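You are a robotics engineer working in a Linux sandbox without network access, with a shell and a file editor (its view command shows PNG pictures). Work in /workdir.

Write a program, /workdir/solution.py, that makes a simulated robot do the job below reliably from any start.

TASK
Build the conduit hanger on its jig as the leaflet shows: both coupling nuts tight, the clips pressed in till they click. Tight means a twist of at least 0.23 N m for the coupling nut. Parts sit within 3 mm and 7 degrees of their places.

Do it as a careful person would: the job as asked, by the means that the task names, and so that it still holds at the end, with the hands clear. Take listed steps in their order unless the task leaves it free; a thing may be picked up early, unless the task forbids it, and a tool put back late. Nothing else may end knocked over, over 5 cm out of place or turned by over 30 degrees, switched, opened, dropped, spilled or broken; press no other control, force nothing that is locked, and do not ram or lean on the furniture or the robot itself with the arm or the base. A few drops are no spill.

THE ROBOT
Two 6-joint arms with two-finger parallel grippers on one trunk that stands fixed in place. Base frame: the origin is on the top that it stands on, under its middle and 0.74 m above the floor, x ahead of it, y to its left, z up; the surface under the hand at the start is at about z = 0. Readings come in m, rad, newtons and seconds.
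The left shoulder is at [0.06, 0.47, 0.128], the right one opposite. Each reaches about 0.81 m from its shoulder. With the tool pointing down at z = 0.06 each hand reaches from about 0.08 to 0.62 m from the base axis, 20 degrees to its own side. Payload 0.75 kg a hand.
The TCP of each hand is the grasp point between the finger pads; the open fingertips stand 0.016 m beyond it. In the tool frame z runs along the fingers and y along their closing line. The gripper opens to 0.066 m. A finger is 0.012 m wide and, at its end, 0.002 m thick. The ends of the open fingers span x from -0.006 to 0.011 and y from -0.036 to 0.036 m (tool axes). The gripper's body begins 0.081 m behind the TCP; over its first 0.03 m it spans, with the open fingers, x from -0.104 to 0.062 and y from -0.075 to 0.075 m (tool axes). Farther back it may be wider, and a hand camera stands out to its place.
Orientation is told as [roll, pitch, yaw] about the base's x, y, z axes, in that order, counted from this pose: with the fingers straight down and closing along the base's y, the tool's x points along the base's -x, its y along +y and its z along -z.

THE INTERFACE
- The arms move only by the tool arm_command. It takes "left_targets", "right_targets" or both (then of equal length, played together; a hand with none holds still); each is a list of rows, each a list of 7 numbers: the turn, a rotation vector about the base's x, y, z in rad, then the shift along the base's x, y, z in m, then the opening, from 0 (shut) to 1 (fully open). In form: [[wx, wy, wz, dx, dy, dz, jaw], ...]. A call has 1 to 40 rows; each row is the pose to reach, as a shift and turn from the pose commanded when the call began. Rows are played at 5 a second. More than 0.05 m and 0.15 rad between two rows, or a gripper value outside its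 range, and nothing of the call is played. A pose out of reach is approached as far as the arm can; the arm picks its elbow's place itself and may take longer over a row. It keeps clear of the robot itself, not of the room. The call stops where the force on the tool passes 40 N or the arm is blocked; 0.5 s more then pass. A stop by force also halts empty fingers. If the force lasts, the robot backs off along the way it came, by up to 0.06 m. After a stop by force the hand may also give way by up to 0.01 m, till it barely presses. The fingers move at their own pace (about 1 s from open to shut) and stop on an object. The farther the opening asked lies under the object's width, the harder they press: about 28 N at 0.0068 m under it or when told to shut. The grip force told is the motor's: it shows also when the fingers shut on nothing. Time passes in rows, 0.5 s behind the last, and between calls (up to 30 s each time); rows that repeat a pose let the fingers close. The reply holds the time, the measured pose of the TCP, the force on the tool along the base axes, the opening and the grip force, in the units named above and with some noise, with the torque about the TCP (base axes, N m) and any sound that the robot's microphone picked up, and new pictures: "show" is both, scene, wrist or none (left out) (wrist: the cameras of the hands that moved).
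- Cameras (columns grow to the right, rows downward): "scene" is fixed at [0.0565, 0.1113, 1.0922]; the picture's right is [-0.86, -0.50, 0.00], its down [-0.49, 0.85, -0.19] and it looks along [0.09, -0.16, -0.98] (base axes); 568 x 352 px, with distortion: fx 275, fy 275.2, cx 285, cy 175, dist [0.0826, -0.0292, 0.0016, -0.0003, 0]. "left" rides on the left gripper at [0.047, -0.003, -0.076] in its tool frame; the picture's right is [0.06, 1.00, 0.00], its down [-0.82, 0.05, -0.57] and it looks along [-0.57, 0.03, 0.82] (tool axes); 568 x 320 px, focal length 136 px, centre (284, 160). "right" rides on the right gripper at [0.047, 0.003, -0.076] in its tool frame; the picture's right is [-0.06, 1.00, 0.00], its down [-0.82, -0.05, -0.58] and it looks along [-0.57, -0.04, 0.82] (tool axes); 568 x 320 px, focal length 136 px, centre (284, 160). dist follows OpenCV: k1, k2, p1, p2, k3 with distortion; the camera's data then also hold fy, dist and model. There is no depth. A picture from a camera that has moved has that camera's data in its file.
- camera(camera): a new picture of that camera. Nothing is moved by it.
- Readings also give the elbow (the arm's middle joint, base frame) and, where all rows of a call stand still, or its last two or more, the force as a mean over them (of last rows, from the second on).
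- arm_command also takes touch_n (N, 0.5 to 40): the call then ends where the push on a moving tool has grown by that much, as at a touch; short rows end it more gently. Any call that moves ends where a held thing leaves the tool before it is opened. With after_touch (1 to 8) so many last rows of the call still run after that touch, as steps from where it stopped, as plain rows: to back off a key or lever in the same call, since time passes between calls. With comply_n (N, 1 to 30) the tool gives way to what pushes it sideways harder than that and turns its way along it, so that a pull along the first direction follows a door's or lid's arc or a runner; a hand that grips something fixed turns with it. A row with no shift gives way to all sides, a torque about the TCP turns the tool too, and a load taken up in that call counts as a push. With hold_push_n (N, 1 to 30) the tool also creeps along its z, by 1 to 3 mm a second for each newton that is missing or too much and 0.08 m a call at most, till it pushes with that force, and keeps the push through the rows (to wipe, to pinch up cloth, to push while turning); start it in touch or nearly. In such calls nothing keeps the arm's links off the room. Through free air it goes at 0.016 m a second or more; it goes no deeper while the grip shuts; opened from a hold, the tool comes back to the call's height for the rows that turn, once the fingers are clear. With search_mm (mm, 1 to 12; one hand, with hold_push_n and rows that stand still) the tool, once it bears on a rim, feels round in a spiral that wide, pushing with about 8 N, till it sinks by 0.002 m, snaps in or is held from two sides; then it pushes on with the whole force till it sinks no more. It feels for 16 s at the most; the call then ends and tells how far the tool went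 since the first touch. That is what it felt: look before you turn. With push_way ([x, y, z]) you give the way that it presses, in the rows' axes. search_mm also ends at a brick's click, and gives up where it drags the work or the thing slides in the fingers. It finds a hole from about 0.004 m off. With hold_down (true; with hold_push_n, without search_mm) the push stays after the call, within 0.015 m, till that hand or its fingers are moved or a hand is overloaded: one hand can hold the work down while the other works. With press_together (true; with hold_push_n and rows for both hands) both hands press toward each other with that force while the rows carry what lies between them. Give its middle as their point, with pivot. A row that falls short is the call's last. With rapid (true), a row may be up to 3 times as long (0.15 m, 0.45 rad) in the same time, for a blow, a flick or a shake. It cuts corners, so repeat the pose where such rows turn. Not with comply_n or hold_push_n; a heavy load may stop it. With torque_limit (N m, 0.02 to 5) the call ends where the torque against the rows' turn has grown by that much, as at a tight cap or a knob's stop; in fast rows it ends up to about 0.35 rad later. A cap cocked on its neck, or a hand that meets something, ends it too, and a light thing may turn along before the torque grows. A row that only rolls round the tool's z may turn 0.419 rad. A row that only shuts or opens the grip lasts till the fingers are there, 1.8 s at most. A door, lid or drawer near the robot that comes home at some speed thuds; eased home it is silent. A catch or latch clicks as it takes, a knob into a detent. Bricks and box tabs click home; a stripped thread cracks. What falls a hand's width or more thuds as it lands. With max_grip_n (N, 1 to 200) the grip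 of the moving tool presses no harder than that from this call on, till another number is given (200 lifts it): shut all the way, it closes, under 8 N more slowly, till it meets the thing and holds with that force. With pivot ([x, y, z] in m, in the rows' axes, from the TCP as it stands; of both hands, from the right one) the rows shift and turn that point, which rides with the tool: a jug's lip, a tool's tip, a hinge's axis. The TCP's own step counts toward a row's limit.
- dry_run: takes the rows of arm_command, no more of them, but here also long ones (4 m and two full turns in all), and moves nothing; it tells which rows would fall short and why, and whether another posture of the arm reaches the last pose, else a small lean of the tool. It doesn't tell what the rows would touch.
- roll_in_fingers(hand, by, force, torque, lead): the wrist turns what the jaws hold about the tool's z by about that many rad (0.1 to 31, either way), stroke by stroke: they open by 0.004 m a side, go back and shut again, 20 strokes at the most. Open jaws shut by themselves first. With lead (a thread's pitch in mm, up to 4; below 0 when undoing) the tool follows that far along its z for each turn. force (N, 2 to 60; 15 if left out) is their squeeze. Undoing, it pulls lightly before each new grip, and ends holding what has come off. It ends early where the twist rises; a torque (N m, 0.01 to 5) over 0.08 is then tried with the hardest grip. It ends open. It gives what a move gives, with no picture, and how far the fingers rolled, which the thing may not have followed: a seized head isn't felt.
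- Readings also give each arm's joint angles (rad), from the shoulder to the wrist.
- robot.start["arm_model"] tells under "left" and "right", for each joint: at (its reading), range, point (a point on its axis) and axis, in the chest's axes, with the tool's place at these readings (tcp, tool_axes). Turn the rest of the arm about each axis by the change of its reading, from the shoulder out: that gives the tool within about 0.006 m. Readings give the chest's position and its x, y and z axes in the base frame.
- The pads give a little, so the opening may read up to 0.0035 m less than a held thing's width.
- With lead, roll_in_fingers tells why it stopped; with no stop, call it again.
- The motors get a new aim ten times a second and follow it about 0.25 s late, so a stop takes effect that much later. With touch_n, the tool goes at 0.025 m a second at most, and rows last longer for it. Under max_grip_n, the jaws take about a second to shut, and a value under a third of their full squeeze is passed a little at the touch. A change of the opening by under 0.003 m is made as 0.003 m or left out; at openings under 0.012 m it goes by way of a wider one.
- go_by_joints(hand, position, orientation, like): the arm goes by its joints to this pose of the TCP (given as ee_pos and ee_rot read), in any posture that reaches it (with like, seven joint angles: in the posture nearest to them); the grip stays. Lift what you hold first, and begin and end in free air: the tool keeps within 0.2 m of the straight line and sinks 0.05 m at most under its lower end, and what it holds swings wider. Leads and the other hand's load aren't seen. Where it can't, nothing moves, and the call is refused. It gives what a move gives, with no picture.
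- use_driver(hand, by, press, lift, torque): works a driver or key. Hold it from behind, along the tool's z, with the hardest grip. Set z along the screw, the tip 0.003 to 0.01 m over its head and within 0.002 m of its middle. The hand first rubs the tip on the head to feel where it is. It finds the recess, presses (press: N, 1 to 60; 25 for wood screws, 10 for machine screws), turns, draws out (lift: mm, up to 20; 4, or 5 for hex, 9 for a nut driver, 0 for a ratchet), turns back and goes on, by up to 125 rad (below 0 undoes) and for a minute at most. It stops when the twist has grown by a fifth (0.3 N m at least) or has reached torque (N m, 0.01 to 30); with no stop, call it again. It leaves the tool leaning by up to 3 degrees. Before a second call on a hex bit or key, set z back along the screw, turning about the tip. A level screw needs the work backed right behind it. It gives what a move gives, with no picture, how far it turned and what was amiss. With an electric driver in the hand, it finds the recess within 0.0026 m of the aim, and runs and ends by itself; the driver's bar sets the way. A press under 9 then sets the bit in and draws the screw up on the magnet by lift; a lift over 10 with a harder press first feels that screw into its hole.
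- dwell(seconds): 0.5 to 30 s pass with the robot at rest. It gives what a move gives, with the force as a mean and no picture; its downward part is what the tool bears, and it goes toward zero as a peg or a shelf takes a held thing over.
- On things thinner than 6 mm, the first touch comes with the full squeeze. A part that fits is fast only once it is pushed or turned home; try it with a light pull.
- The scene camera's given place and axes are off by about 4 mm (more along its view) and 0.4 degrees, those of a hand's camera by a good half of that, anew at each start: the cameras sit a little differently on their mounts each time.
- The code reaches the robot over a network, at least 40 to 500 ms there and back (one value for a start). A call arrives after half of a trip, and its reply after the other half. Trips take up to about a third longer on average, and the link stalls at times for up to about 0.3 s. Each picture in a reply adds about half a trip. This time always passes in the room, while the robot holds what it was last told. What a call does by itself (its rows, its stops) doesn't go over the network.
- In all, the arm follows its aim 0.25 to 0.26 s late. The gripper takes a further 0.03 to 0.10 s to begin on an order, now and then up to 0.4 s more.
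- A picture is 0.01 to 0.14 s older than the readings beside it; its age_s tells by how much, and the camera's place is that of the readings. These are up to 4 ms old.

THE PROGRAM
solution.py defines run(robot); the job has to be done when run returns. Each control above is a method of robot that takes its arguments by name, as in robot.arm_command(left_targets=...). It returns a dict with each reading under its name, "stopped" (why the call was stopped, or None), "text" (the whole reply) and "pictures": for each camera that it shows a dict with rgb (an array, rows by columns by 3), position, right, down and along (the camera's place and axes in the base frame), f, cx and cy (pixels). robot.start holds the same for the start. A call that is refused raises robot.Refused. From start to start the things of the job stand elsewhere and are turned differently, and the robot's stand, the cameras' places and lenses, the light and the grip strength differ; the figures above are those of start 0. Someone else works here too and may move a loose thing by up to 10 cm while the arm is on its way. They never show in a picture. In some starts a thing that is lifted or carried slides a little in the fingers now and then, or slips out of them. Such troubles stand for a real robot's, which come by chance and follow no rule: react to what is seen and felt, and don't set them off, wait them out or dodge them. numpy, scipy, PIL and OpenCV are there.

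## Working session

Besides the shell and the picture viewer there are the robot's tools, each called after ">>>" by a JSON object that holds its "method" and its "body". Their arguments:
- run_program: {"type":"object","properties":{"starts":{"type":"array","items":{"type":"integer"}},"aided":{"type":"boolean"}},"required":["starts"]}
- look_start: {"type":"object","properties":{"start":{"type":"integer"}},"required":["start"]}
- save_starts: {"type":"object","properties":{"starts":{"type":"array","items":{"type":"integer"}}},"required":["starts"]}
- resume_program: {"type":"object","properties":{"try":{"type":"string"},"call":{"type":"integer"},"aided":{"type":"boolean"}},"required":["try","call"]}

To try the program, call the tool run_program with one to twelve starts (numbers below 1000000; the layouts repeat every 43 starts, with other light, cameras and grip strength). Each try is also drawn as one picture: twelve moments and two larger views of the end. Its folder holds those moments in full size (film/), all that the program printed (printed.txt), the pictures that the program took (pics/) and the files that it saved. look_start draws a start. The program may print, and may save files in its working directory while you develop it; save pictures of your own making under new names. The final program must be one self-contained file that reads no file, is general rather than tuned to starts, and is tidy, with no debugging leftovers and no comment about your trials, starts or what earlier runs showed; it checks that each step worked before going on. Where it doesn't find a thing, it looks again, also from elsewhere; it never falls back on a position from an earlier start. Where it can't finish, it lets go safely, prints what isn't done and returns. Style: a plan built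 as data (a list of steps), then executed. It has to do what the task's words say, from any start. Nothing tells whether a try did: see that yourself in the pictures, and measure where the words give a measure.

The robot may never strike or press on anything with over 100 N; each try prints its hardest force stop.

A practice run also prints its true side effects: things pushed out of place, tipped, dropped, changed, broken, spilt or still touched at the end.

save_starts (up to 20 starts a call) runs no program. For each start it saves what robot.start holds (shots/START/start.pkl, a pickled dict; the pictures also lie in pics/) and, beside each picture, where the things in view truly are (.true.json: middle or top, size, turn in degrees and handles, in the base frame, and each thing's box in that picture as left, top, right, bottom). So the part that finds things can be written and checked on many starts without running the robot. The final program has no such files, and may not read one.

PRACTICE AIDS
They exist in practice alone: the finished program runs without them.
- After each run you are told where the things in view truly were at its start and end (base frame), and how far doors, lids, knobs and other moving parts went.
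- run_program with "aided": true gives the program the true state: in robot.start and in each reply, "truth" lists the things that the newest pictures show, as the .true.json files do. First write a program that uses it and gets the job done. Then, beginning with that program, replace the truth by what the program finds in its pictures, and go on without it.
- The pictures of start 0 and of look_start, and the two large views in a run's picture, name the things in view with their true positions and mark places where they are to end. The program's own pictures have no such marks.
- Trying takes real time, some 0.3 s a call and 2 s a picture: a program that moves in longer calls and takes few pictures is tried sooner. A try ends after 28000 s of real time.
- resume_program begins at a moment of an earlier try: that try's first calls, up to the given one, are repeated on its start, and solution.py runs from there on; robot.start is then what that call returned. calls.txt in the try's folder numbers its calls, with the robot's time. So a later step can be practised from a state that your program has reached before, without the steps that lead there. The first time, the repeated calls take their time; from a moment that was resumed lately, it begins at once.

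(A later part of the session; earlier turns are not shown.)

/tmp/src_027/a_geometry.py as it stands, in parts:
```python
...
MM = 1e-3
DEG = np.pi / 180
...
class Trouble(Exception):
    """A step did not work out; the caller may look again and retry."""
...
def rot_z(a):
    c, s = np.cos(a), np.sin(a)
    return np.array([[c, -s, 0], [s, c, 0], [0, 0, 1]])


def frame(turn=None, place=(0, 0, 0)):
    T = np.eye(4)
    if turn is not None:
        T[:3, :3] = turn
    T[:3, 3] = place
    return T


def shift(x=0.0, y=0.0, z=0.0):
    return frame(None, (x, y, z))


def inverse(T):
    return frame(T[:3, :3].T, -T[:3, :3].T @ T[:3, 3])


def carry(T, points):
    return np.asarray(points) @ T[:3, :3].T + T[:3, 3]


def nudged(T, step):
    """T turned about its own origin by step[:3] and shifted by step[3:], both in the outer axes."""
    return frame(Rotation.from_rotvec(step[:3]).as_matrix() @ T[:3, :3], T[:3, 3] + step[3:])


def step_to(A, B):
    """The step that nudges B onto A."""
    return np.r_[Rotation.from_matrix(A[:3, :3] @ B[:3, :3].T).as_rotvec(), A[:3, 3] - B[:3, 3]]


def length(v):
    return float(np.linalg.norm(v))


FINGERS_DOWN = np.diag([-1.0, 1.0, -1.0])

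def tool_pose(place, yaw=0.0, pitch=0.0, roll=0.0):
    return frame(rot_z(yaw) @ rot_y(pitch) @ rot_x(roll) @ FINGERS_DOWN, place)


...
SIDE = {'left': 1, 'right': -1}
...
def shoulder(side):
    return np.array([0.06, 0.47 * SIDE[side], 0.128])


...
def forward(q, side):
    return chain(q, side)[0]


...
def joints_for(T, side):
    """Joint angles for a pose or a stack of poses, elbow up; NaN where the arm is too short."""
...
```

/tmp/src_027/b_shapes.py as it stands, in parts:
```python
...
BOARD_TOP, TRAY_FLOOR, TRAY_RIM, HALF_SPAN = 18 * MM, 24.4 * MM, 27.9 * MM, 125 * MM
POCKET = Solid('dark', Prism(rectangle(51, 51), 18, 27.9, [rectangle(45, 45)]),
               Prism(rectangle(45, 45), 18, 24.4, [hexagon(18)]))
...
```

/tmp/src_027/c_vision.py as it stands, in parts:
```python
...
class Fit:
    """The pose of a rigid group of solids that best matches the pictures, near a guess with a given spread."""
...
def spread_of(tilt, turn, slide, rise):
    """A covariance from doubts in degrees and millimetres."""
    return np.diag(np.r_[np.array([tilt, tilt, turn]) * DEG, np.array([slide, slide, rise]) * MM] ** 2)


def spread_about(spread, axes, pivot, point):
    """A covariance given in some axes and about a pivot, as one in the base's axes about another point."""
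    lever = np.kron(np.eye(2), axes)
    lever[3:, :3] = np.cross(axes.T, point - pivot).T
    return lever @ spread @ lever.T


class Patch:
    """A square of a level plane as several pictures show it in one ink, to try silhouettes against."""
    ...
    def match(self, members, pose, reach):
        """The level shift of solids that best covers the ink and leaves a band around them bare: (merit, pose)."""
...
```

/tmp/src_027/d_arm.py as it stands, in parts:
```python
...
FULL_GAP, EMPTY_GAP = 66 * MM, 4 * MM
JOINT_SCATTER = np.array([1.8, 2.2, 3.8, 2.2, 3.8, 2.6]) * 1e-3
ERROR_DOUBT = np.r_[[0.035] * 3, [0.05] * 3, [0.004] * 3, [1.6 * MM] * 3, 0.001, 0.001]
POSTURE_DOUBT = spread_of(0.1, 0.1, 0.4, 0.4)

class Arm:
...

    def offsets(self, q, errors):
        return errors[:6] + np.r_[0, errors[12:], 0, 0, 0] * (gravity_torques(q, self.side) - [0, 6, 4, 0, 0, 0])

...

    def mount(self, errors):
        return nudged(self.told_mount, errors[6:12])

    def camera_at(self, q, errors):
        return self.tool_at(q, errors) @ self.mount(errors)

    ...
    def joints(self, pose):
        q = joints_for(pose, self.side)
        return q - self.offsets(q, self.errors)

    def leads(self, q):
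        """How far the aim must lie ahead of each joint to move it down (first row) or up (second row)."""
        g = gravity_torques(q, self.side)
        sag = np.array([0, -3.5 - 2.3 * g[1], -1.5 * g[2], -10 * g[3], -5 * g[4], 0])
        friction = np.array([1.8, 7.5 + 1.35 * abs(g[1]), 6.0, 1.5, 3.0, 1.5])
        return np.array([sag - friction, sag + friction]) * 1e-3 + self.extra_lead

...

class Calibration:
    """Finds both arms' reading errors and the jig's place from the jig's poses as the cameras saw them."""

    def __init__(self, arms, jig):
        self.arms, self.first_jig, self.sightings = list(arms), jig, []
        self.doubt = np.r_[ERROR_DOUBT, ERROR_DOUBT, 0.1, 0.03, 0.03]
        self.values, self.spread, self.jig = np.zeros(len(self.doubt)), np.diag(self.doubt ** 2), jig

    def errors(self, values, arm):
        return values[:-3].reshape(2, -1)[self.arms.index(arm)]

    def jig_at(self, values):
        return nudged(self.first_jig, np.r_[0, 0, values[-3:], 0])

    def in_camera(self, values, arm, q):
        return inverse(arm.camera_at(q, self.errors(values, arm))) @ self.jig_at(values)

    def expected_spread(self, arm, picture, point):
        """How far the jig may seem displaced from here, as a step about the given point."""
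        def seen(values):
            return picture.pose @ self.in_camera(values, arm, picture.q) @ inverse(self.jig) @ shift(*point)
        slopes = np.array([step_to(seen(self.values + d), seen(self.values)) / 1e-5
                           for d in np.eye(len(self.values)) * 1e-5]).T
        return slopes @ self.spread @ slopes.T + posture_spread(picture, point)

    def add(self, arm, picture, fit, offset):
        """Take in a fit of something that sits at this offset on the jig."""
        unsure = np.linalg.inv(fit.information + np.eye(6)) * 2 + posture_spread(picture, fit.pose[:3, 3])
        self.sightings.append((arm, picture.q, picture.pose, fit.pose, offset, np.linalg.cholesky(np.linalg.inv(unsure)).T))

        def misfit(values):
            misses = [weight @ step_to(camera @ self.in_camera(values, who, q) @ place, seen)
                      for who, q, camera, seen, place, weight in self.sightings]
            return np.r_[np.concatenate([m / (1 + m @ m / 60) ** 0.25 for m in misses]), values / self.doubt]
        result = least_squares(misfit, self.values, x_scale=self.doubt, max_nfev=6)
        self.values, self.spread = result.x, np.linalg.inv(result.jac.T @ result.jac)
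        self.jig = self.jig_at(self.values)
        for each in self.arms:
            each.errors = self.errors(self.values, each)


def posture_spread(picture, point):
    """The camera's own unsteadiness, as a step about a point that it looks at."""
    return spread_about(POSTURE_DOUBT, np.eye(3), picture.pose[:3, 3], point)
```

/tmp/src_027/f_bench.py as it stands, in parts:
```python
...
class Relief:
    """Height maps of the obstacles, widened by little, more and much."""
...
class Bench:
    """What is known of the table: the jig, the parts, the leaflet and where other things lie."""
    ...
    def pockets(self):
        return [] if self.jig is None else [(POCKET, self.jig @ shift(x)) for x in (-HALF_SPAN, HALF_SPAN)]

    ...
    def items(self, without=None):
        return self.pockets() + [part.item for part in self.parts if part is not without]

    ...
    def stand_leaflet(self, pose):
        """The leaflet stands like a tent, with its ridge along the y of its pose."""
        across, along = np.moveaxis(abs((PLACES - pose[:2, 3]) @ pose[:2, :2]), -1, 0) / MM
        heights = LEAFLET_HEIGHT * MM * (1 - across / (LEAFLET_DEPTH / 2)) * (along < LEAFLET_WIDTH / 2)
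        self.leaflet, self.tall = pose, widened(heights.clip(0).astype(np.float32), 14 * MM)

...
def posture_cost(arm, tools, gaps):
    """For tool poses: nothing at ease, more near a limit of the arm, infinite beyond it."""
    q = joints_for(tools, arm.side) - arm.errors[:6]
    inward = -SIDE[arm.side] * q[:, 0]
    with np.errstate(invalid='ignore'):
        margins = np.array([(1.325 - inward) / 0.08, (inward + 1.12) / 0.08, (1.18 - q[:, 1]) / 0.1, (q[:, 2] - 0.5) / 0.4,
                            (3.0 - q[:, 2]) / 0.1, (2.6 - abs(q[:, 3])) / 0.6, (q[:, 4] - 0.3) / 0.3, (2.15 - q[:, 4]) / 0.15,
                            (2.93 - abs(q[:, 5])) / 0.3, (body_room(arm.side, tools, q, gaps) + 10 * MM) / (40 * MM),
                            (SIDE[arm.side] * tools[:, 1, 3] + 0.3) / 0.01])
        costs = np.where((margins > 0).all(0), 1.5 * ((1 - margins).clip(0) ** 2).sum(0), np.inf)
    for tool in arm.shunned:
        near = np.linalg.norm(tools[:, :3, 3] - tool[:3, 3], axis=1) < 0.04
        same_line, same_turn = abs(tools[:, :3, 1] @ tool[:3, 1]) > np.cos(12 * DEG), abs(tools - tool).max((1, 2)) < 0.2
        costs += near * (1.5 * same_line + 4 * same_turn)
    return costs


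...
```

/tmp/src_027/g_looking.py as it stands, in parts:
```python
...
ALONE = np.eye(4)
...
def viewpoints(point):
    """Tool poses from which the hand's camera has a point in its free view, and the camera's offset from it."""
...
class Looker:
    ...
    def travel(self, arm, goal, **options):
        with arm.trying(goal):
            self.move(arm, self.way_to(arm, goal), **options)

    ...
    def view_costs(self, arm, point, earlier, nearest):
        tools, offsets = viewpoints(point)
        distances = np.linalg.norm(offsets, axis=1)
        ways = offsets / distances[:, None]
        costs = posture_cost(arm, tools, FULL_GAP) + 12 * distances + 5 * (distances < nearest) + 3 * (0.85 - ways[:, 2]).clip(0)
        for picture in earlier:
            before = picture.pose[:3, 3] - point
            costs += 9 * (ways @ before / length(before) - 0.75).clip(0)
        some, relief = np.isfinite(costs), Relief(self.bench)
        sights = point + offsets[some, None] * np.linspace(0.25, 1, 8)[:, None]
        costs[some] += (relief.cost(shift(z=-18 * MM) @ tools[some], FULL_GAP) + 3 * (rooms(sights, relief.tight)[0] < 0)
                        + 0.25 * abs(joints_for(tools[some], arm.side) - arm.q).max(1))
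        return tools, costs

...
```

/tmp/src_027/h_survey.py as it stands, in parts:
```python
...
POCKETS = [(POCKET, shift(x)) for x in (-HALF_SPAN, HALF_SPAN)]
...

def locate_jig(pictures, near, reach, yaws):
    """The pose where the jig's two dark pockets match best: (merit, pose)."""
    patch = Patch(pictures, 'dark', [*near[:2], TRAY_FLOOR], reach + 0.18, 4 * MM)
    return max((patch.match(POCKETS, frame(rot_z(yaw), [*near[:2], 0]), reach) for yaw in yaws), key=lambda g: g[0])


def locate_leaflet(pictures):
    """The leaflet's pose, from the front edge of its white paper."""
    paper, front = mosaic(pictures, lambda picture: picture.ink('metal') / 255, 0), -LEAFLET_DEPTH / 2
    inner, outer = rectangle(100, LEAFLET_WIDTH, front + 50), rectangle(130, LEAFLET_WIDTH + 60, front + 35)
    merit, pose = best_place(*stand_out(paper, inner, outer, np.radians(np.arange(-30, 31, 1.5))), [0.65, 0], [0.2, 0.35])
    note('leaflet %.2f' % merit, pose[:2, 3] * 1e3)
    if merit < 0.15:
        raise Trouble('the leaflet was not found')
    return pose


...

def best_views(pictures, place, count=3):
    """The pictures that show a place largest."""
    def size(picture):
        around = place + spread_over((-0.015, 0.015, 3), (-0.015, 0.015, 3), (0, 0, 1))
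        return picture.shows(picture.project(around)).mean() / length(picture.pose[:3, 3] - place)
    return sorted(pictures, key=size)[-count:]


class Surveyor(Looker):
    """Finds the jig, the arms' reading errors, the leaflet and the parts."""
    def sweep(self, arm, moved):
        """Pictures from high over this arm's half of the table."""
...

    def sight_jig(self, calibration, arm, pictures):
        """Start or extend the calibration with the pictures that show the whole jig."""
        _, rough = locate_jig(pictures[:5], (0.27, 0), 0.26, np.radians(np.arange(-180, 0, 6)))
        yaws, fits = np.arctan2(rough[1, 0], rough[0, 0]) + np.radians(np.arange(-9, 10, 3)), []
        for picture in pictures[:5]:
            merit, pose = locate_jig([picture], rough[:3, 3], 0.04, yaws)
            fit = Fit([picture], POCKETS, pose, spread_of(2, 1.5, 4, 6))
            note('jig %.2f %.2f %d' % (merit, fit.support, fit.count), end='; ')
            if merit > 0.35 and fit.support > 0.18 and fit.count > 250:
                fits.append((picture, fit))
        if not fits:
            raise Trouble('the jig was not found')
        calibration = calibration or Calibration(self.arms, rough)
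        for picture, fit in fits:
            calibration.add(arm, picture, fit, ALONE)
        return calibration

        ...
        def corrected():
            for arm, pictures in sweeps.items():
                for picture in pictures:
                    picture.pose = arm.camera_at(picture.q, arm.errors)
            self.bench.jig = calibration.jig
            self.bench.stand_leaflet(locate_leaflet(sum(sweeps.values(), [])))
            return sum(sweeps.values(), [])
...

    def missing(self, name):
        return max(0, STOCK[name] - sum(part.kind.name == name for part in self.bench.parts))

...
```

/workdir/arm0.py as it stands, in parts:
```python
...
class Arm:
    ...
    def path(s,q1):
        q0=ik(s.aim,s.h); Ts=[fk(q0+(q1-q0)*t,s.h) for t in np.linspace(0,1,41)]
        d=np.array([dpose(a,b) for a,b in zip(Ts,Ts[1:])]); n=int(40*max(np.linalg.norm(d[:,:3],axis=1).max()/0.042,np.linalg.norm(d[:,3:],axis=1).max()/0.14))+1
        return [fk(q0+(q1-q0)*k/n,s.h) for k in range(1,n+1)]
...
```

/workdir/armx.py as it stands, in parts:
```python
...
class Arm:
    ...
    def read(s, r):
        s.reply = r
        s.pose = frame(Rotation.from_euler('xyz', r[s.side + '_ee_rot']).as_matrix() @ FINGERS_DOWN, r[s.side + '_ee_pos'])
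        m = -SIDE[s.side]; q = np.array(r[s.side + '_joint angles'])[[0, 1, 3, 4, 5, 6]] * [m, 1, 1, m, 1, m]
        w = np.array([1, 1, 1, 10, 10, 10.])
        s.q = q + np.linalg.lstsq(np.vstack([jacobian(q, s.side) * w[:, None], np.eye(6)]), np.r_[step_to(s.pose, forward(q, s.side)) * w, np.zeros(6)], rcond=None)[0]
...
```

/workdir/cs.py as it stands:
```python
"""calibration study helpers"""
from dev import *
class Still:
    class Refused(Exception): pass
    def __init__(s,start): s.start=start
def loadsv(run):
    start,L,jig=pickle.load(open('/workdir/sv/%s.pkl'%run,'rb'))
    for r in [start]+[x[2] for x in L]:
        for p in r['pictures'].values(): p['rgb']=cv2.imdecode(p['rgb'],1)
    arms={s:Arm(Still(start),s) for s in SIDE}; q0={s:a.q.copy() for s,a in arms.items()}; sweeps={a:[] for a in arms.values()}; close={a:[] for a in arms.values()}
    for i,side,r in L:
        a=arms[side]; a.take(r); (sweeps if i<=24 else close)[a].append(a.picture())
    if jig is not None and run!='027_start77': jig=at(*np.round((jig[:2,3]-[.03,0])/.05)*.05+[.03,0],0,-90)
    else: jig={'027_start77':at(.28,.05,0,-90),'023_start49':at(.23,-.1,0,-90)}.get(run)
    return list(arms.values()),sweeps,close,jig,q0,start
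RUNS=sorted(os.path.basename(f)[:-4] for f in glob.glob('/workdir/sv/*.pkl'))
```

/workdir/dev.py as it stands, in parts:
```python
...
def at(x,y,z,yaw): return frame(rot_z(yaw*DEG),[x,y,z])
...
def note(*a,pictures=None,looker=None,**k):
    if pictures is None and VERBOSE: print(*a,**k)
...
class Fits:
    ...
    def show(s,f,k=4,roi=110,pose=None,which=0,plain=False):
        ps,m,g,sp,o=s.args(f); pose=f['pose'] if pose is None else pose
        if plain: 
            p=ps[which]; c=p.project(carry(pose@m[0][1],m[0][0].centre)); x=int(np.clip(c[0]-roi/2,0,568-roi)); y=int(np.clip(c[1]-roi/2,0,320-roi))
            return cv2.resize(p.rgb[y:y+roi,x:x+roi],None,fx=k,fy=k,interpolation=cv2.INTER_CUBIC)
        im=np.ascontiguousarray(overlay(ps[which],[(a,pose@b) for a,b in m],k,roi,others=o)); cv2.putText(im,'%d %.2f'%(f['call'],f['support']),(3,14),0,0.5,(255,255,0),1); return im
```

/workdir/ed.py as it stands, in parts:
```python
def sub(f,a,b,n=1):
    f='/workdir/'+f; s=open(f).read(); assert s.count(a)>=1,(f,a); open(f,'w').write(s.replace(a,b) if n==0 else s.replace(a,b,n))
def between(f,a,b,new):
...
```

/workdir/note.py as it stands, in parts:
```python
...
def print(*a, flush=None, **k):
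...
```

```bash
cd /workdir && python - <<'EOF'
from ed import *
f='src/d_arm.py'
sub(f,"ERROR_DOUBT = np.r_[[0.035] * 3, [0.05] * 3, [0.004] * 3, [1.6 * MM] * 3, 0.001, 0.001]\n",
"""# What an arm's readings leave out: the offsets of its six joints, then a step of its camera and a step of its foot.
ERROR_DOUBT = np.r_[0.02, 0.008, 0.008, 0.08, 0.07, 0.05, [0.003] * 3, [2 * MM] * 3, [0.005] * 3, [4.5 * MM] * 3]
TIP_DOUBT = 1.5 * MM
""")
between(f,"    def offsets(self, q, errors):","    def mount(self","""    def foot(self, errors):
        return nudged(shift(*shoulder(self.side)), errors[12:]) @ shift(*-shoulder(self.side))

    def tool_at(self, q, errors):
        return self.foot(errors) @ forward(q + errors[:6], self.side)

""")
between(f,"        q = joints_for(pose, self.side)\n","    def leads","""        return joints_for(inverse(self.foot(self.errors)) @ pose, self.side) - self.errors[:6]

""")
between(f,"class Calibration:","def posture_spread",'''class Calibration:
    """Finds both arms' reading errors and the jig's place from the poses at which the cameras saw its pockets."""

    def __init__(self, arms, jig):
        self.arms, self.first_jig, self.jig, self.sightings = arms, jig, jig, []
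        self.doubt = np.r_[ERROR_DOUBT, ERROR_DOUBT, 0.1, 0.03, 0.03]
        self.values = np.zeros(len(self.doubt))

    def add(self, arm, picture, fit, offset):
        """Take in a fit of something that sits at this offset on the jig."""
        unsure = np.linalg.inv(fit.information + np.eye(6)) + posture_spread(picture, fit.pose[:3, 3])
        self.sightings.append((arm, picture.q, picture.pose, fit.pose, offset, np.linalg.cholesky(np.linalg.inv(unsure)).T))

    def unpack(self, values):
        return dict(zip(self.arms, values[:-3].reshape(2, -1))), nudged(self.first_jig, np.r_[0, 0, values[-3:], 0])

    def misses(self, values):
        errors, jig = self.unpack(values)
        return np.array([weight @ step_to(camera @ inverse(arm.camera_at(q, errors[arm])) @ jig @ offset, seen)
                         for arm, q, camera, seen, offset, weight in self.sightings]).reshape(-1, 6)

    def misfit(self, values):
        """Wild sightings count for little; straight ahead of the shoulder the fingertips lie about where they are read."""
        misses, tips = self.misses(values), []
        for arm, errors in self.unpack(values)[0].items():
            ahead = tool_pose(shoulder(arm.side) + [0.34, 0, -0.08])
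            tips += list(arm.tool_at(joints_for(ahead, arm.side), errors)[:3, 3] - ahead[:3, 3])
        misses /= np.sqrt(1 + np.linalg.norm(misses, axis=1, keepdims=True) / 6)
        return np.r_[misses.ravel(), np.array(tips) / TIP_DOUBT, values / self.doubt]

    def solve(self):
        self.values = least_squares(self.misfit, self.values, x_scale=self.doubt, max_nfev=5).x
        errors, self.jig = self.unpack(self.values)
        for arm in self.arms:
            arm.errors = errors[arm]

    def agreeing(self, arm):
        """How many of an arm's sightings the result explains."""
        return sum(sighting[0] is arm and length(miss) < 5 for sighting, miss in zip(self.sightings, self.misses(self.values)))


''')
sub('src/f_bench.py',"q = joints_for(tools, arm.side) - arm.errors[:6]","q = arm.joints(tools)")
sub('src/g_looking.py',"abs(joints_for(tools[some], arm.side) - arm.q)","abs(arm.joints(tools[some]) - arm.q)")
f='src/h_survey.py'
between(f,"def locate_jig(","def locate_leaflet",'''def locate_jig(pictures):
    """The pose where the jig's two dark pockets match best: (merit, pose)."""
    patch = Patch(pictures, 'dark', [0.27, 0, TRAY_FLOOR], 0.44, 4 * MM)
    return max((patch.match(POCKETS, frame(rot_z(yaw), [0.27, 0, 0]), 0.26) for yaw in np.radians(np.arange(-180, 0, 6))),
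               key=lambda guess: guess[0])


def sight_pocket(picture, pose):
    """A fit of the pocket that a camera, itself some degrees askew, shows near a pose; None if there is none."""
    middle, eye = carry(pose, [0, 0, TRAY_FLOOR]), picture.pose[:3, 3]
    reach = 0.02 + 0.15 * length(middle - eye)
    patch = Patch([picture], 'dark', middle, reach + 0.06, 2 * MM)
    if reach > 0.075 or not patch.views:
        return None
    merit, guess = max((patch.match([(POCKET, ALONE)], pose @ frame(rot_z(turn * DEG)), reach) for turn in (0, -7, 7)),
                       key=lambda guess: guess[0])
    middle, spread = carry(guess, [0, 0, TRAY_FLOOR]), spread_of(2.5, 3, 1.5, 1.5)
    spread[3:, 3:] += np.outer(middle - eye, middle - eye) * 0.05 ** 2
    fit = Fit([picture], [(POCKET, ALONE)], guess, spread_about(spread, np.eye(3), middle, guess[:3, 3]))
    return fit if merit > 0.35 and fit.support > 0.22 and fit.count > 120 else None


''')
between(f,"    def sight_jig(","    def missing(",'''    def take_in(self, calibration, arm, pictures):
        """Extend the calibration by the pockets that these pictures show."""
        for picture, (_, offset) in itertools.product(pictures, POCKETS):
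            fit = sight_pocket(picture, calibration.jig @ offset)
            if fit:
                calibration.add(arm, picture, fit, offset)
                note('%.2f/%.0f' % (fit.support, 1e3 * length(step_to(fit.pose, calibration.jig @ offset)[3:])), end=' ')
        calibration.solve()
        self.bench.jig = calibration.jig

    def close_views(self, arm, count=8):
        """Yields close pictures of the pockets, taken in postures as unlike as can be."""
        views, relief = [], Relief(self.bench)
        for _, pose in self.bench.pockets():
            tools, eyes = viewpoints(carry(pose, [0, 0, TRAY_FLOOR]))
            cost = posture_cost(arm, tools, FULL_GAP) + relief.cost(shift(z=-70 * MM) @ tools, FULL_GAP)
            views += list(tools[(cost < 1.6) & (np.linalg.norm(eyes, axis=1) < 0.19)])
        q, chosen, apart = arm.joints(np.reshape(views, (-1, 4, 4))), [], np.full(len(views), np.inf)
        for _ in range(min(count, len(views))):
            chosen.append(apart.argmax())
            apart = np.minimum(apart, np.linalg.norm((q - q[chosen[-1]]) * [2, 2, 2, 1, 1.5, 0.6], axis=1))
        for index in sorted(chosen, key=lambda index: q[index, 5]):
            with contextlib.suppress(Trouble):
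                self.travel(arm, views[index], rest=2, show='wrist')
                yield arm.picture()

    def polish(self, calibration, views):
        """Calibrate anew from fits of the whole jig, and check that the result explains enough of them."""
        calibration.sightings = []
        for arm, pictures in views.items():
            for picture in corrected(arm, pictures):
                fit = Fit([picture], POCKETS, calibration.jig, 12 * posture_spread(picture, calibration.jig[:3, 3]))
                if fit.support > 0.2 and fit.count > 120:
                    calibration.add(arm, picture, fit, ALONE)
                    note('%.2f' % fit.support, end=' ')
        calibration.solve()
        self.bench.jig = calibration.jig
        note('\\ncalibration', np.linalg.norm(calibration.misses(calibration.values), axis=1), calibration.jig[:2, 3] * 1e3, *[arm.errors[:6] * 1e3 for arm in self.arms])
        if min(map(calibration.agreeing, self.arms)) < 4:
            raise Trouble('an arm saw too little of the jig')

    def get_bearings(self, moved):
        """Calibrate both arms on the jig and place the leaflet; returns the survey's pictures."""
        def place_leaflet():
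            pictures = [picture for arm in self.arms for picture in corrected(arm, sweeps[arm])]
            self.bench.stand_leaflet(locate_leaflet(pictures))
            return pictures
        self.bench = Bench()
        for arm in self.arms:
            arm.errors = np.zeros(len(ERROR_DOUBT))
        sweeps = {arm: self.sweep(arm, moved) for arm in self.arms}
        views = {arm: sweeps[arm][:5] for arm in self.arms}
        merit, rough = max(map(locate_jig, views.values()), key=lambda guess: guess[0])
        if merit < 0.2:
            raise Trouble('the jig was not found')
        calibration = Calibration(self.arms, rough)
        for arm in self.arms:
            self.take_in(calibration, arm, views[arm])
        place_leaflet()
        for arm in self.arms[::-1]:
            for picture in self.close_views(arm):
                views[arm].append(picture)
                self.take_in(calibration, arm, [picture])
        self.polish(calibration, views)
        return place_leaflet()

''')
sub(f,"def best_views(",'''def corrected(arm, pictures):
    """The pictures, placed by what is known of the arm's errors now."""
    for picture in pictures:
        picture.pose = arm.camera_at(picture.q, arm.errors)
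    return pictures


def best_views(''')
EOF
cat > t71.py <<'EOF'
"""offline check of get_bearings on the logged pictures"""
from cs import *
import dev,time
dev.VERBOSE=len(sys.argv)>2
for run in (sys.argv[2:] or RUNS[int(sys.argv[1])::2]):
    arms,sweeps,close,jig,q0,start=loadsv(run)
    if jig is None: jig={'027_start74':at(.28,-.05,0,-90),'027_start85':at(.28,.15,0,-90)}[run]
    b=Surveyor.__new__(Surveyor); b.arms=arms; b.sweep=lambda arm,moved:sweeps[arm]; b.close_views=lambda arm:(corrected(arm,[p])[0] for p in close[arm]); t=time.time(); got=[]
    P=b.polish; b.polish=lambda c,v:(got.extend([c,c.values.copy()]),P(c,v))
    try: b.get_bearings(0)
    except Trouble as e: print('!!',e)
    c,v0=got; m=np.linalg.norm(c.misses(c.values),axis=1); e0=c.unpack(v0)[0]
    q={a:a.joints(tool_pose(jig[:3,3]+[0,.05*SIDE[a.side],.06])) for a in arms}
    ch=[step_to(inverse(c.jig)@a.camera_at(q[a],a.errors),inverse(c.unpack(v0)[1])@a.camera_at(q[a],e0[a])) for a in arms]
    print(run[4:],'jig',step_to(c.jig,jig)[2:5]*1e3,'n',[c.agreeing(a) for a in arms],len(m),'miss %.1f %.1f'%(np.median(m),m.max()),'polish moved',np.array([[length(s[:3]),length(s[3:])] for s in ch]).ravel()*1e3,'%.0fs'%(time.time()-t),flush=True)
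EOF
python t71.py 0 > o1.txt & python t71.py 1 > o2.txt; wait; cat o1.txt o2.txt
```

```text
Still running in the background as job /tmp/bash_jobs.1000/5edb77309e51 (pid 8901).
numpy/linalg/_linalg.py:2431: RuntimeWarning: invalid value encountered in det
  r = _umath_linalg.det(a, signature=signature)
Traceback (most recent call last):
  File "/workdir/t71.py", line 14, in <module>
    ch=[step_to(inverse(c.jig)@a.camera_at(q[a],a.errors),inverse(c.unpack(v0)[1])@a.camera_at(q[a],e0[a])) for a in arms]
        ~~~~~~~^^^^^^^^^^^^^^^^^^^^^^^^^^^^^^^^^^^^^^^^^^^^^^^^^^^^^^^^^^^^^^^^^^^^^^^^^^^^^^^^^^^^^^^^^^^^
  File "/workdir/src/a_geometry.py", line 67, in step_to
    return np.r_[Rotation.from_matrix(A[:3, :3] @ B[:3, :3].T).as_rotvec(), A[:3, 3] - B[:3, 3]]
                 ~~~~~~~~~~~~~~~~~~~~^^^^^^^^^^^^^^^^^^^^^^^^^
  File "scipy/spatial/transform/_rotation.pyx", line 1159, in scipy.spatial.transform._rotation.Rotation.from_matrix
numpy.linalg.LinAlgError: SVD did not converge
```

```bash
cd /workdir && cat o1.txt o2.txt; ps aux | grep t71 | head
```

```text
start0 jig [-0.3  -0.63  0.07] n [12, 12] 24 miss 0.7 1.3 polish moved [1.5  0.39 2.8  0.53] 42s
start5 jig [ 0.53 -0.19 -0.53] n [11, 11] 22 miss 1.4 2.1 polish moved [7.36 1.46 3.31 1.69] 35s
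start44 jig [-1.63 -0.13  0.55] n [12, 10] 22 miss 1.4 2.7 polish moved [4.84 1.22 5.79 1.3 ] 37s
start47 jig [-1.43 -0.21 -0.14] n [12, 12] 24 miss 0.8 2.7 polish moved [3.21 0.76 6.06 1.11] 37s
start50 jig [-0.9  -0.26  0.52] n [12, 11] 23 miss 0.8 2.0 polish moved [3.63 1.18 5.68 0.91] 32s
start3 jig [ 0.37  0.27 -0.14] n [12, 12] 24 miss 0.8 1.9 polish moved [4.11 0.92 1.78 0.53] 46s
start8 jig [-1.05 -0.4  -0.93] n [12, 12] 24 miss 1.2 3.8 polish moved [4.37 1.58 7.35 1.4 ] 42s
start45 jig [-1.3  -0.13 -0.24] n [12, 12] 24 miss 1.1 3.1 polish moved [5.16 1.55 4.08 0.69] 43s
start49 jig [0.41 0.12 0.69] n [10, 12] 22 miss 0.9 3.4 polish moved [5.75 1.07 2.4  0.57] 29s
start52 jig [-0.06 -0.37 -0.52] n [12, 11] 23 miss 0.8 2.7 polish moved [3.48 0.88 1.33 0.65] 37s
start54 jig [1.47 0.18 0.12] n [11, 11] 23 miss 1.1 5.3 polish moved [2.88 0.75 1.37 0.48] 30s
start56 jig [-0.08  0.29 -0.08] n [12, 12] 24 miss 0.8 2.0 polish moved [2.73 0.62 4.52 1.01] 33s
start57 jig [-0.46 -0.51 -0.29] n [12, 12] 24 miss 0.8 3.4 polish moved [2.17 0.77 1.8  0.43] 29s
start59 jig [ 0.03  0.44 -0.43] n [12, 12] 24 miss 0.9 1.8 polish moved [3.13 0.79 3.   0.71] 34s
start61 jig [-1.56  0.08 -0.1 ] n [11, 11] 22 miss 1.1 1.9 polish moved [4.76 1.35 5.47 0.92] 32s
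start63 jig [-2.28 -0.34 -2.16] n [8, 7] 15 miss 1.1 1.5 polish moved [6.41 2.16 3.44 0.83] 20s
start65 jig [-0.34  0.28  0.16] n [12, 12] 24 miss 0.7 1.4 polish moved [2.41 0.87 1.74 0.43] 39s
start67 jig [-1.06 -0.87 -0.46] n [12, 12] 24 miss 0.8 2.0 polish moved [2.81 0.91 2.15 0.39] 29s
start68 jig [-1.37  0.18  0.05] n [12, 12] 24 miss 0.9 3.1 polish moved [1.37 0.42 3.02 0.62] 35s
start70 jig [-1.04 -0.03 -0.46] n [12, 10] 22 miss 0.7 1.4 polish moved [2.2  0.6  3.63 0.76] 24s
start72 jig [ 1.47  0.52 -0.45] n [12, 11] 24 miss 1.1 9.1 polish moved [5.38 1.22 2.19 1.02] 35s
start74 jig [ 1.05 -0.49 -0.33] n [10, 12] 22 miss 1.3 2.4 polish moved [3.65 0.92 1.79 0.59] 28s
agent     8926  0.0  0.0   4320  2652 ?        S    05:37   0:00 grep t71
```

```bash
cd /workdir && pkill -f t71.py; python - <<'EOF'
from ed import *
f='src/a_geometry.py'
sub(f,"frame(Rotation.from_rotvec(step[:3]).as_matrix() @ T[:3, :3], T[:3, 3] + step[3:])","frame(cv2.Rodrigues(np.float64(step[:3]))[0] @ T[:3, :3], T[:3, 3] + step[3:])")
between(f,"def step_to(A, B):","def length",'''def step_to(A, B):
    """The step that nudges B onto A."""
    R = A[:3, :3] @ B[:3, :3].T
    axis, cosine = np.array([R[2, 1] - R[1, 2], R[0, 2] - R[2, 0], R[1, 0] - R[0, 1]]), R.trace() - 1
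    if cosine < -1.9:
        return np.concatenate([Rotation.from_matrix(R).as_rotvec(), A[:3, 3] - B[:3, 3]])
    return np.concatenate([axis * np.arctan2(length(axis), cosine) / (length(axis) + 1e-30), A[:3, 3] - B[:3, 3]])


''')
sub('src/d_arm.py',"max_nfev=5)","max_nfev=3)")
sub('t71.py',"jig[:3,3]+[0,.05*SIDE[a.side],.06]","[.28,.03*SIDE[a.side],.06]")
EOF
python t71.py 0 > o1.txt & python t71.py 1 > o2.txt; wait; cat o1.txt o2.txt | cut -c1-100
```

```text
start0 jig [-0.27 -0.6   0.07] n [12, 12] 24 miss 0.7 1.3 polish moved [1.44 0.45 2.05 0.35] 30s
start5 jig [ 0.53 -0.15 -0.56] n [11, 11] 22 miss 1.3 2.1 polish moved [7.72 1.67 3.85 1.86] 25s
start44 jig [-1.65 -0.13  0.53] n [12, 10] 22 miss 1.4 2.6 polish moved [4.92 1.54 5.74 1.  ] 26s
start47 jig [-1.39 -0.17 -0.12] n [12, 12] 24 miss 0.8 2.6 polish moved [2.96 0.86 6.22 1.06] 28s
start50 jig [-1.04 -0.16  0.48] n [12, 12] 24 miss 0.8 1.9 polish moved [3.01 1.26 5.66 0.86] 27s
start53 jig [-2.45  0.05  0.63] n [10, 10] 20 miss 1.3 3.0 polish moved [9.01 2.01 1.05 0.55] 28s
start55 jig [ 0.02 -0.04 -0.34] n [11, 12] 23 miss 0.7 1.9 polish moved [3.73 0.65 1.47 0.57] 27s
start49 jig [0.02 0.17 0.68] n [11, 12] 23 miss 1.5 3.5 polish moved [8.14 1.77 1.75 0.79] 28s
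start58 jig [ 0.07 -0.41 -0.38] n [12, 12] 24 miss 0.8 2.2 polish moved [1.91 0.59 4.63 0.64] 31s
start60 jig [ 0.05  0.75 -0.65] n [12, 12] 24 miss 0.8 4.6 polish moved [4.69 1.27 3.39 0.64] 25s
start62 jig [-1.1  -0.45 -0.13] n [12, 10] 22 miss 0.9 2.2 polish moved [1.22 0.45 4.39 0.65] 25s
start64 jig [ 0.56 -0.8  -1.96] n [12, 10] 22 miss 1.4 4.4 polish moved [4.46 1.29 9.19 1.65] 25s
start66 jig [ 1.31  0.34 -0.19] n [12, 12] 24 miss 0.9 1.7 polish moved [5.27 1.24 1.92 0.79] 30s
start109 jig [1.64 0.03 0.03] n [12, 12] 24 miss 0.7 1.8 polish moved [3.42 0.67 1.99 0.37] 30s
start69 jig [ 0.48 -0.1  -0.25] n [12, 12] 24 miss 0.7 1.8 polish moved [1.98 0.33 3.12 0.85] 32s
start71 jig [-1.21  0.07 -0.2 ] n [11, 10] 21 miss 0.9 2.6 polish moved [0.72 0.44 2.13 0.86] 22s
start73 jig [-1.02 -0.16 -0.13] n [12, 12] 24 miss 1.1 2.5 polish moved [3.41 1.18 9.01 1.53] 26s
start75 jig [-0.47 -0.11  0.  ] n [12, 12] 24 miss 0.8 2.0 polish moved [2.86 0.86 4.33 0.67] 26s
start77 jig [ 0.81 -0.12 -0.39] n [12, 12] 24 miss 0.8 1.6 polish moved [3.95 1.33 1.11 0.35] 26s
start3 jig [ 0.31  0.27 -0.15] n [12, 12] 24 miss 0.7 1.9 polish moved [4.01 0.91 1.64 0.57] 26s
start8 jig [-0.95 -0.41 -0.9 ] n [12, 12] 24 miss 1.2 3.5 polish moved [4.42 1.48 7.25 1.29] 25s
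start45 jig [-1.31 -0.15 -0.24] n [12, 12] 24 miss 1.1 3.1 polish moved [5.6  1.59 4.03 0.62] 30s
start49 jig [0.4  0.13 0.68] n [10, 12] 22 miss 0.9 3.5 polish moved [5.53 1.   2.11 0.56] 27s
start52 jig [ 0.   -0.32 -0.52] n [12, 11] 23 miss 0.8 2.6 polish moved [3.54 0.87 1.56 0.57] 31s
start54 jig [1.62 0.11 0.18] n [12, 11] 23 miss 1.0 2.2 polish moved [3.62 0.94 1.18 0.44] 30s
start56 jig [-0.07  0.29 -0.08] n [12, 12] 24 miss 0.8 2.0 polish moved [2.74 0.6  4.71 1.11] 32s
start57 jig [-0.4  -0.49 -0.29] n [12, 12] 24 miss 0.7 3.4 polish moved [2.33 0.88 1.86 0.4 ] 31s
start59 jig [ 0.01  0.42 -0.44] n [12, 12] 24 miss 0.9 1.8 polish moved [3.08 0.78 2.94 0.81] 33s
start61 jig [-1.47  0.03 -0.07] n [11, 11] 22 miss 1.1 1.9 polish moved [2.79 1.08 5.82 1.13] 35s
start63 jig [-2.24 -0.37 -2.17] n [8, 7] 15 miss 1.1 1.6 polish moved [6.53 2.37 3.26 0.89] 21s
start65 jig [-0.36  0.3   0.18] n [12, 12] 24 miss 0.7 1.5 polish moved [2.65 0.89 1.83 0.51] 28s
start67 jig [-1.2  -0.86 -0.51] n [12, 12] 24 miss 0.8 2.0 polish moved [2.93 0.89 2.35 0.46] 33s
start68 jig [-1.35  0.18  0.07] n [12, 12] 24 miss 0.9 3.1 polish moved [1.31 0.48 3.05 0.6 ] 32s
start70 jig [-0.8   0.07 -0.55] n [12, 10] 22 miss 0.7 1.3 polish moved [2.3  0.68 2.08 0.42] 21s
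start72 jig [ 1.5   0.5  -0.46] n [12, 11] 24 miss 1.1 9.1 polish moved [5.52 1.15 2.27 1.15] 27s
start74 jig [ 1.07 -0.47 -0.31] n [10, 12] 22 miss 1.2 2.4 polish moved [4.21 1.03 2.   0.63] 23s
start76 jig [-4.71 -0.94  0.18] n [8, 6] 14 miss 0.9 1.8 polish moved [0.69 0.46 7.4  1.93] 22s
start85 jig [ 5.68  0.79 -1.59] n [11, 6] 17 miss 0.9 1.7 polish moved [0.86 0.95 7.74 2.29] 18s
```

```bash
cd /workdir
python summ.py 022 023 025 026 027 | cut -c1-150 | grep -v "{#" | grep -v "^   [0-9]*:" | uniq -f1 | awk '/_start/{printf "\n%s %s",$1,$2; next} /T /{sub(/^ +/,""); gsub(/stopped in row [0-9]+ \([a-z]+ hand\): the held thing left the tool.*/,"DROP"); printf " | %s",$0}' | cut -c1-420
```

```text
022_start0 BUILT | 11@480 T the large clip would not go in.
022_start3 BUILT | 6@178 T the saddle washer has moved. | 6@181 T no saddle washer lies where one was seen.
022_start5 FAILED | 1@61 T the fingers did not close well on the bolt. | 3@116 T the square washer has moved. | 3@133 T no square washer lies where one was seen. | 3@138 T no grip brings the square washer to its place.
022_start8 BUILT | 7@235 T the coupling nut has moved. | 8@364 T the nut is not in line with the wrist. | 9@532 T the small clip has moved. | 12@678 T the fingers did not close well on the small clip.
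023_start44 BUILT | 5@220 T DROP
023_start45 BUILT | 8@317 T a pose was out of reach.
023_start47 BUILT
023_start49 FAILED | 1@87 T no bolt can be found.
023_start50 BUILT
023_start52 FAILED | 8@304 T no coupling nut lies where one was seen. | 8@310 T no coupling nut can be found.
023_start53 BUILT | 2@130 T it does not sit in its place.
023_start54 BUILT | 7@226 T DROP | 11@519 T DROP | 12@605 T stopped in row 4 (right hand): the force on the tool changed by as much as was asked; the commanded pose now lies on the row's l | 12@614 T no small clip lies where one was seen.
023_start55 BUILT | 8@320 T DROP | 11@577 T a pose was out of reach.
023_start56 BUILT | 4@133 T no strut lies where one was seen.
025_start49 BUILT | 8@322 T no coupling nut lies where one was seen. | 8@327 T stopped in row 6 (right hand): the force on the tool changed by as much as was asked; the commanded pose now lies on the row's l | 12@585 T a pose was out of reach.
025_start57 BUILT
025_start58 BUILT | 5@180 T no saddle washer lies where one was seen. | 11@502 T no large clip lies where one was seen.
025_start59 BUILT | 11@481 T a pose was out of reach.
025_start60 BUILT | 10@477 T the large clip has moved. | 10@480 T no large clip lies where one was seen. | 11@524 T the large clip would not go in.
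025_start61 BUILT | 10@469 T stopped in row 6 (right hand): the force on the tool changed by as much as was asked; the commanded pose now lies on the row's l | 11@502 T stopped in row 5 (right hand): the force on the tool changed by as much as was asked; the commanded pose now lies on the row's l | 11@515 T stopped in row 6 (right hand): the force on the tool changed by as much as was asked; the commanded pose now li
025_start62 BUILT | 10@442 T stopped in row 6 (right hand): the force on the tool changed by as much as was asked; the commanded pose now lies on the row's l | 11@483 T stopped in row 5 (right hand): the force on the tool changed by as much as was asked; the commanded pose now lies on the row's l | 11@490 T stopped in row 3 (right hand): the force on the tool changed by as much as was asked; the commanded pose now li
025_start63 BUILT | 7@260 T the coupling nut has moved. | 7@279 T no coupling nut lies where one was seen. | 11@556 T stopped in row 5 (right hand): the force on the tool changed by as much as was asked; the commanded pose now lies on the row's l
025_start64 BUILT | 11@502 T stopped in row 4 (right hand): the force on the tool changed by as much as was asked; the commanded pose now lies on the row's l
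025_start65 FAILED | 5@158 T a pose was out of reach. | 5@170 T stopped in row 11 (left hand): the force on the tool passed its limit at 57 N (the readings are from after the stop); the comman | 5@173 T stopped in row 4 (left hand): the force on the tool passed its limit at 56 N (the readings are from after the stop); the command | 5@176 T stopped in row 4 (left hand): the force on the tool passed its limit at 53 N (
025_start66 BUILT | 8@346 T stopped in row 6 (right hand): the force on the tool changed by as much as was asked; the commanded pose now lies on the row's l | 8@353 T a pose was out of reach.
025_start67 BUILT | 5@165 T no saddle washer lies where one was seen. | 6@194 T DROP | 11@507 T a pose was out of reach. | 12@567 T the small clip would not go in.
026_start65 FAILED | 5@170 T no free way for the left arm. | 5@170 T the fingers did not close well on the saddle washer.
027_start68 FAILED | 3@118 T DROP | 3@127 T DROP | 3@146 T the square washer has moved. | 3@167 T no square washer lies where one was seen. | 1@176 T no bolt lies where one was seen. | 1@184 T no bolt can be found. | 1@249 T DROP | 1@286 T no bolt lies where one was seen. | 1@352 T no grip brings the bolt to its place.
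027_start69 BUILT | 9@412 T no small clip lies where one was seen.
027_start70 BUILT
027_start71 BUILT | 9@395 T the small clip has moved. | 9@411 T no small clip lies where one was seen.
027_start72 FAILED | 8@364 T the nut came off the bolt. | 8@410 T no coupling nut can be found.
027_start73 FAILED | 2@85 T DROP | 11@472 T no grip brings the large clip to its place.
027_start74 FAILED | 0@41 T no bolt can be found. | 0@106 T no bolt lies where one was seen. | 0@155 T the bolt has moved.
027_start75 BUILT
027_start76 BUILT | 8@395 T DROP
027_start77 FAILED | 0@41 T it does not sit in its place. | 1@81 T the bolt would not go in. | 1@545 T it does not sit in its place. | 1@589 T no bolt lies where one was seen. | 1@640 T no bolt can be found.
027_start85 FAILED
027_start109 BUILT | 7@216 T DROP | 8@327 T the coupling nut has moved. | 8@349 T no coupling nut lies where one was seen. | 11@498 T it did not click.
```

```bash
cd /workdir && python - <<'EOF'
import re,glob,os,numpy as np
out=[]
for d in sorted(glob.glob('runs/02[357]_start*')):
    f=d+'/notes.txt'; t=open(f if os.path.exists(f) else d+'/printed.txt').read()
    for m in re.finditer(r'h([\d.]+) lower (\S+) aimed (\S+) push (\S+)>(\S+) \[(\S+) (\S+) (\S+)\]\n\[([\d.]+) (\S+) (\S+)\] ((?:h\S+ )*)g([\d.]+)',t):
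        g=m.groups(); out.append((np.hypot(float(g[6]),float(g[7])),d[14:],g[0],g[1],g[4],g[8],g[10],g[12]))
out.sort(reverse=True); print(len(out))
for o in out[:14]: print('%.1f'%o[0],*o[1:])
print('push drop',sorted(int(o[4])-int(o[6]) for o in out)); print('heights',sorted(float(o[3]) for o in out))
EOF
```

```text
55
2.1 72 1.1 0.3 11 5.2 7 0.0
2.0 76 0.9 -0.6 14 5.2 9 16.1
1.8 62 0.7 -0.0 13 5.2 8 16.1
1.5 45 0.3 0.4 9 5.2 7 16.0
1.3 61 0.1 0.7 14 5.2 4 16.2
1.3 50 1.1 -0.1 14 5.2 10 15.8
1.2 54 0.5 0.3 12 5.2 6 16.1
1.2 53 0.2 1.4 10 5.2 7 16.1
1.1 67 0.3 -0.9 11 5.2 5 16.0
1.1 57 0.6 -1.0 11 5.2 5 16.0
1.1 58 0.5 0.5 13 5.2 10 16.0
1.0 64 0.5 -1.3 11 5.2 6 16.0
1.0 52 0.6 0.8 10 5.2 2 16.0
1.0 47 0.5 -1.0 8 5.2 4 16.2
push drop [-3, -2, -2, 0, 0, 0, 0, 2, 2, 2, 2, 2, 3, 3, 3, 3, 3, 3, 3, 3, 4, 4, 4, 4, 4, 4, 4, 4, 4, 5, 5, 5, 5, 5, 5, 5, 6, 6, 6, 6, 6, 6, 6, 6, 6, 6, 6, 6, 6, 7, 7, 8, 8, 10, 10]
heights [-2.6, -2.1, -1.8, -1.7, -1.6, -1.3, -1.3, -1.1, -1.0, -1.0, -1.0, -1.0, -1.0, -0.9, -0.9, -0.9, -0.8, -0.6, -0.6, -0.4, -0.4, -0.4, -0.3, -0.2, -0.2, -0.2, -0.2, -0.1, -0.1, -0.1, -0.1, -0.1, -0.1, -0.0, 0.0, -0.0, 0.0, 0.0, 0.1, 0.3, 0.3, 0.3, 0.3, 0.3, 0.3, 0.4, 0.5, 0.5, 0.5, 0.7, 0.7, 0.8, 0.8, 1.4, 1.8]
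```

```bash
cd /workdir && python t50.py 027_start72 383 409 right | grep -v "^     \[\]" | cut -c1-190 | grep -A1 "^40[0-9]\|^39[7-9]" | grep pos | cut -c1-170; python t50.py 027_start72 382 416 right >/dev/null
```

```text
    pos [ 0.28 -0.19  0.11] rot [ 0.   -0.08 -2.77] q [ 0.88  0.12  0.    1.84  0.04  1.25 -2.65] F [0.1, 0.5, 2.3] gap 0.0161
    pos [ 0.28 -0.19  0.11] rot [-0.01 -0.09 -2.77] q [ 0.88  0.12  0.    1.83  0.05  1.26 -2.66] F [-0.1, 0.4, 1.9] gap 0.0161
    pos [ 0.28 -0.19  0.11] rot [ 0.01 -0.08 -2.77] q [ 0.88  0.12  0.    1.83  0.04  1.26 -2.65] F [-0.5, -0.4, 0.3] gap 0.0161
    pos [ 0.28 -0.19  0.11] rot [-0.01 -0.08 -2.77] q [ 0.88  0.12  0.    1.83  0.05  1.26 -2.66] F [0.0, 1.2, 1.0] gap 0.0161
    pos [ 0.28 -0.19  0.1 ] rot [-0.01 -0.08 -2.77] q [ 0.88  0.13  0.    1.83  0.05  1.25 -2.66] F [-0.2, 1.9, 0.9] gap 0.0161
    pos [ 0.28 -0.19  0.1 ] rot [-0.01 -0.08 -2.77] q [ 0.88  0.13  0.    1.83  0.05  1.24 -2.66] F [0.2, 0.2, 11.3] gap 0.0161
    pos [ 0.29 -0.19  0.1 ] rot [-0.07 -0.03 -1.72] q [0.87 0.13 0.   1.84 0.05 1.24 2.58] F [-0.6, -1.8, 7.4] gap 0.0161
    pos [ 0.29 -0.19  0.1 ] rot [-0.07 -0.03 -1.72] q [0.87 0.13 0.   1.84 0.04 1.24 2.58] F [-1.3, -1.2, -0.8] gap 0.0161
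    pos [ 0.29 -0.19  0.1 ] rot [-0.07 -0.03 -1.72] q [0.87 0.13 0.   1.84 0.05 1.24 2.58] F [-0.8, -1.4, -0.1] gap 0.0299
    pos [ 0.29 -0.19  0.1 ] rot [-0.01 -0.07 -2.77] q [ 0.87  0.13  0.    1.84  0.05  1.24 -2.66] F [0.1, 0.9, 0.2] gap 0.0299
    pos [ 0.28 -0.19  0.1 ] rot [-0.   -0.08 -2.77] q [ 0.87  0.14  0.    1.85  0.04  1.22 -2.66] F [0.1, 0.3, 1.8] gap 0.0299
    pos [ 0.28 -0.19  0.1 ] rot [-0.   -0.09 -2.77] q [ 0.88  0.14  0.    1.85  0.05  1.23 -2.65] F [1.9, 1.0, 2.0] gap 0.0299
    pos [ 0.28 -0.19  0.1 ] rot [ 0.   -0.08 -2.76] q [ 0.88  0.13  0.    1.86  0.04  1.23 -2.65] F [-0.2, 0.5, 2.0] gap 0.0299
```

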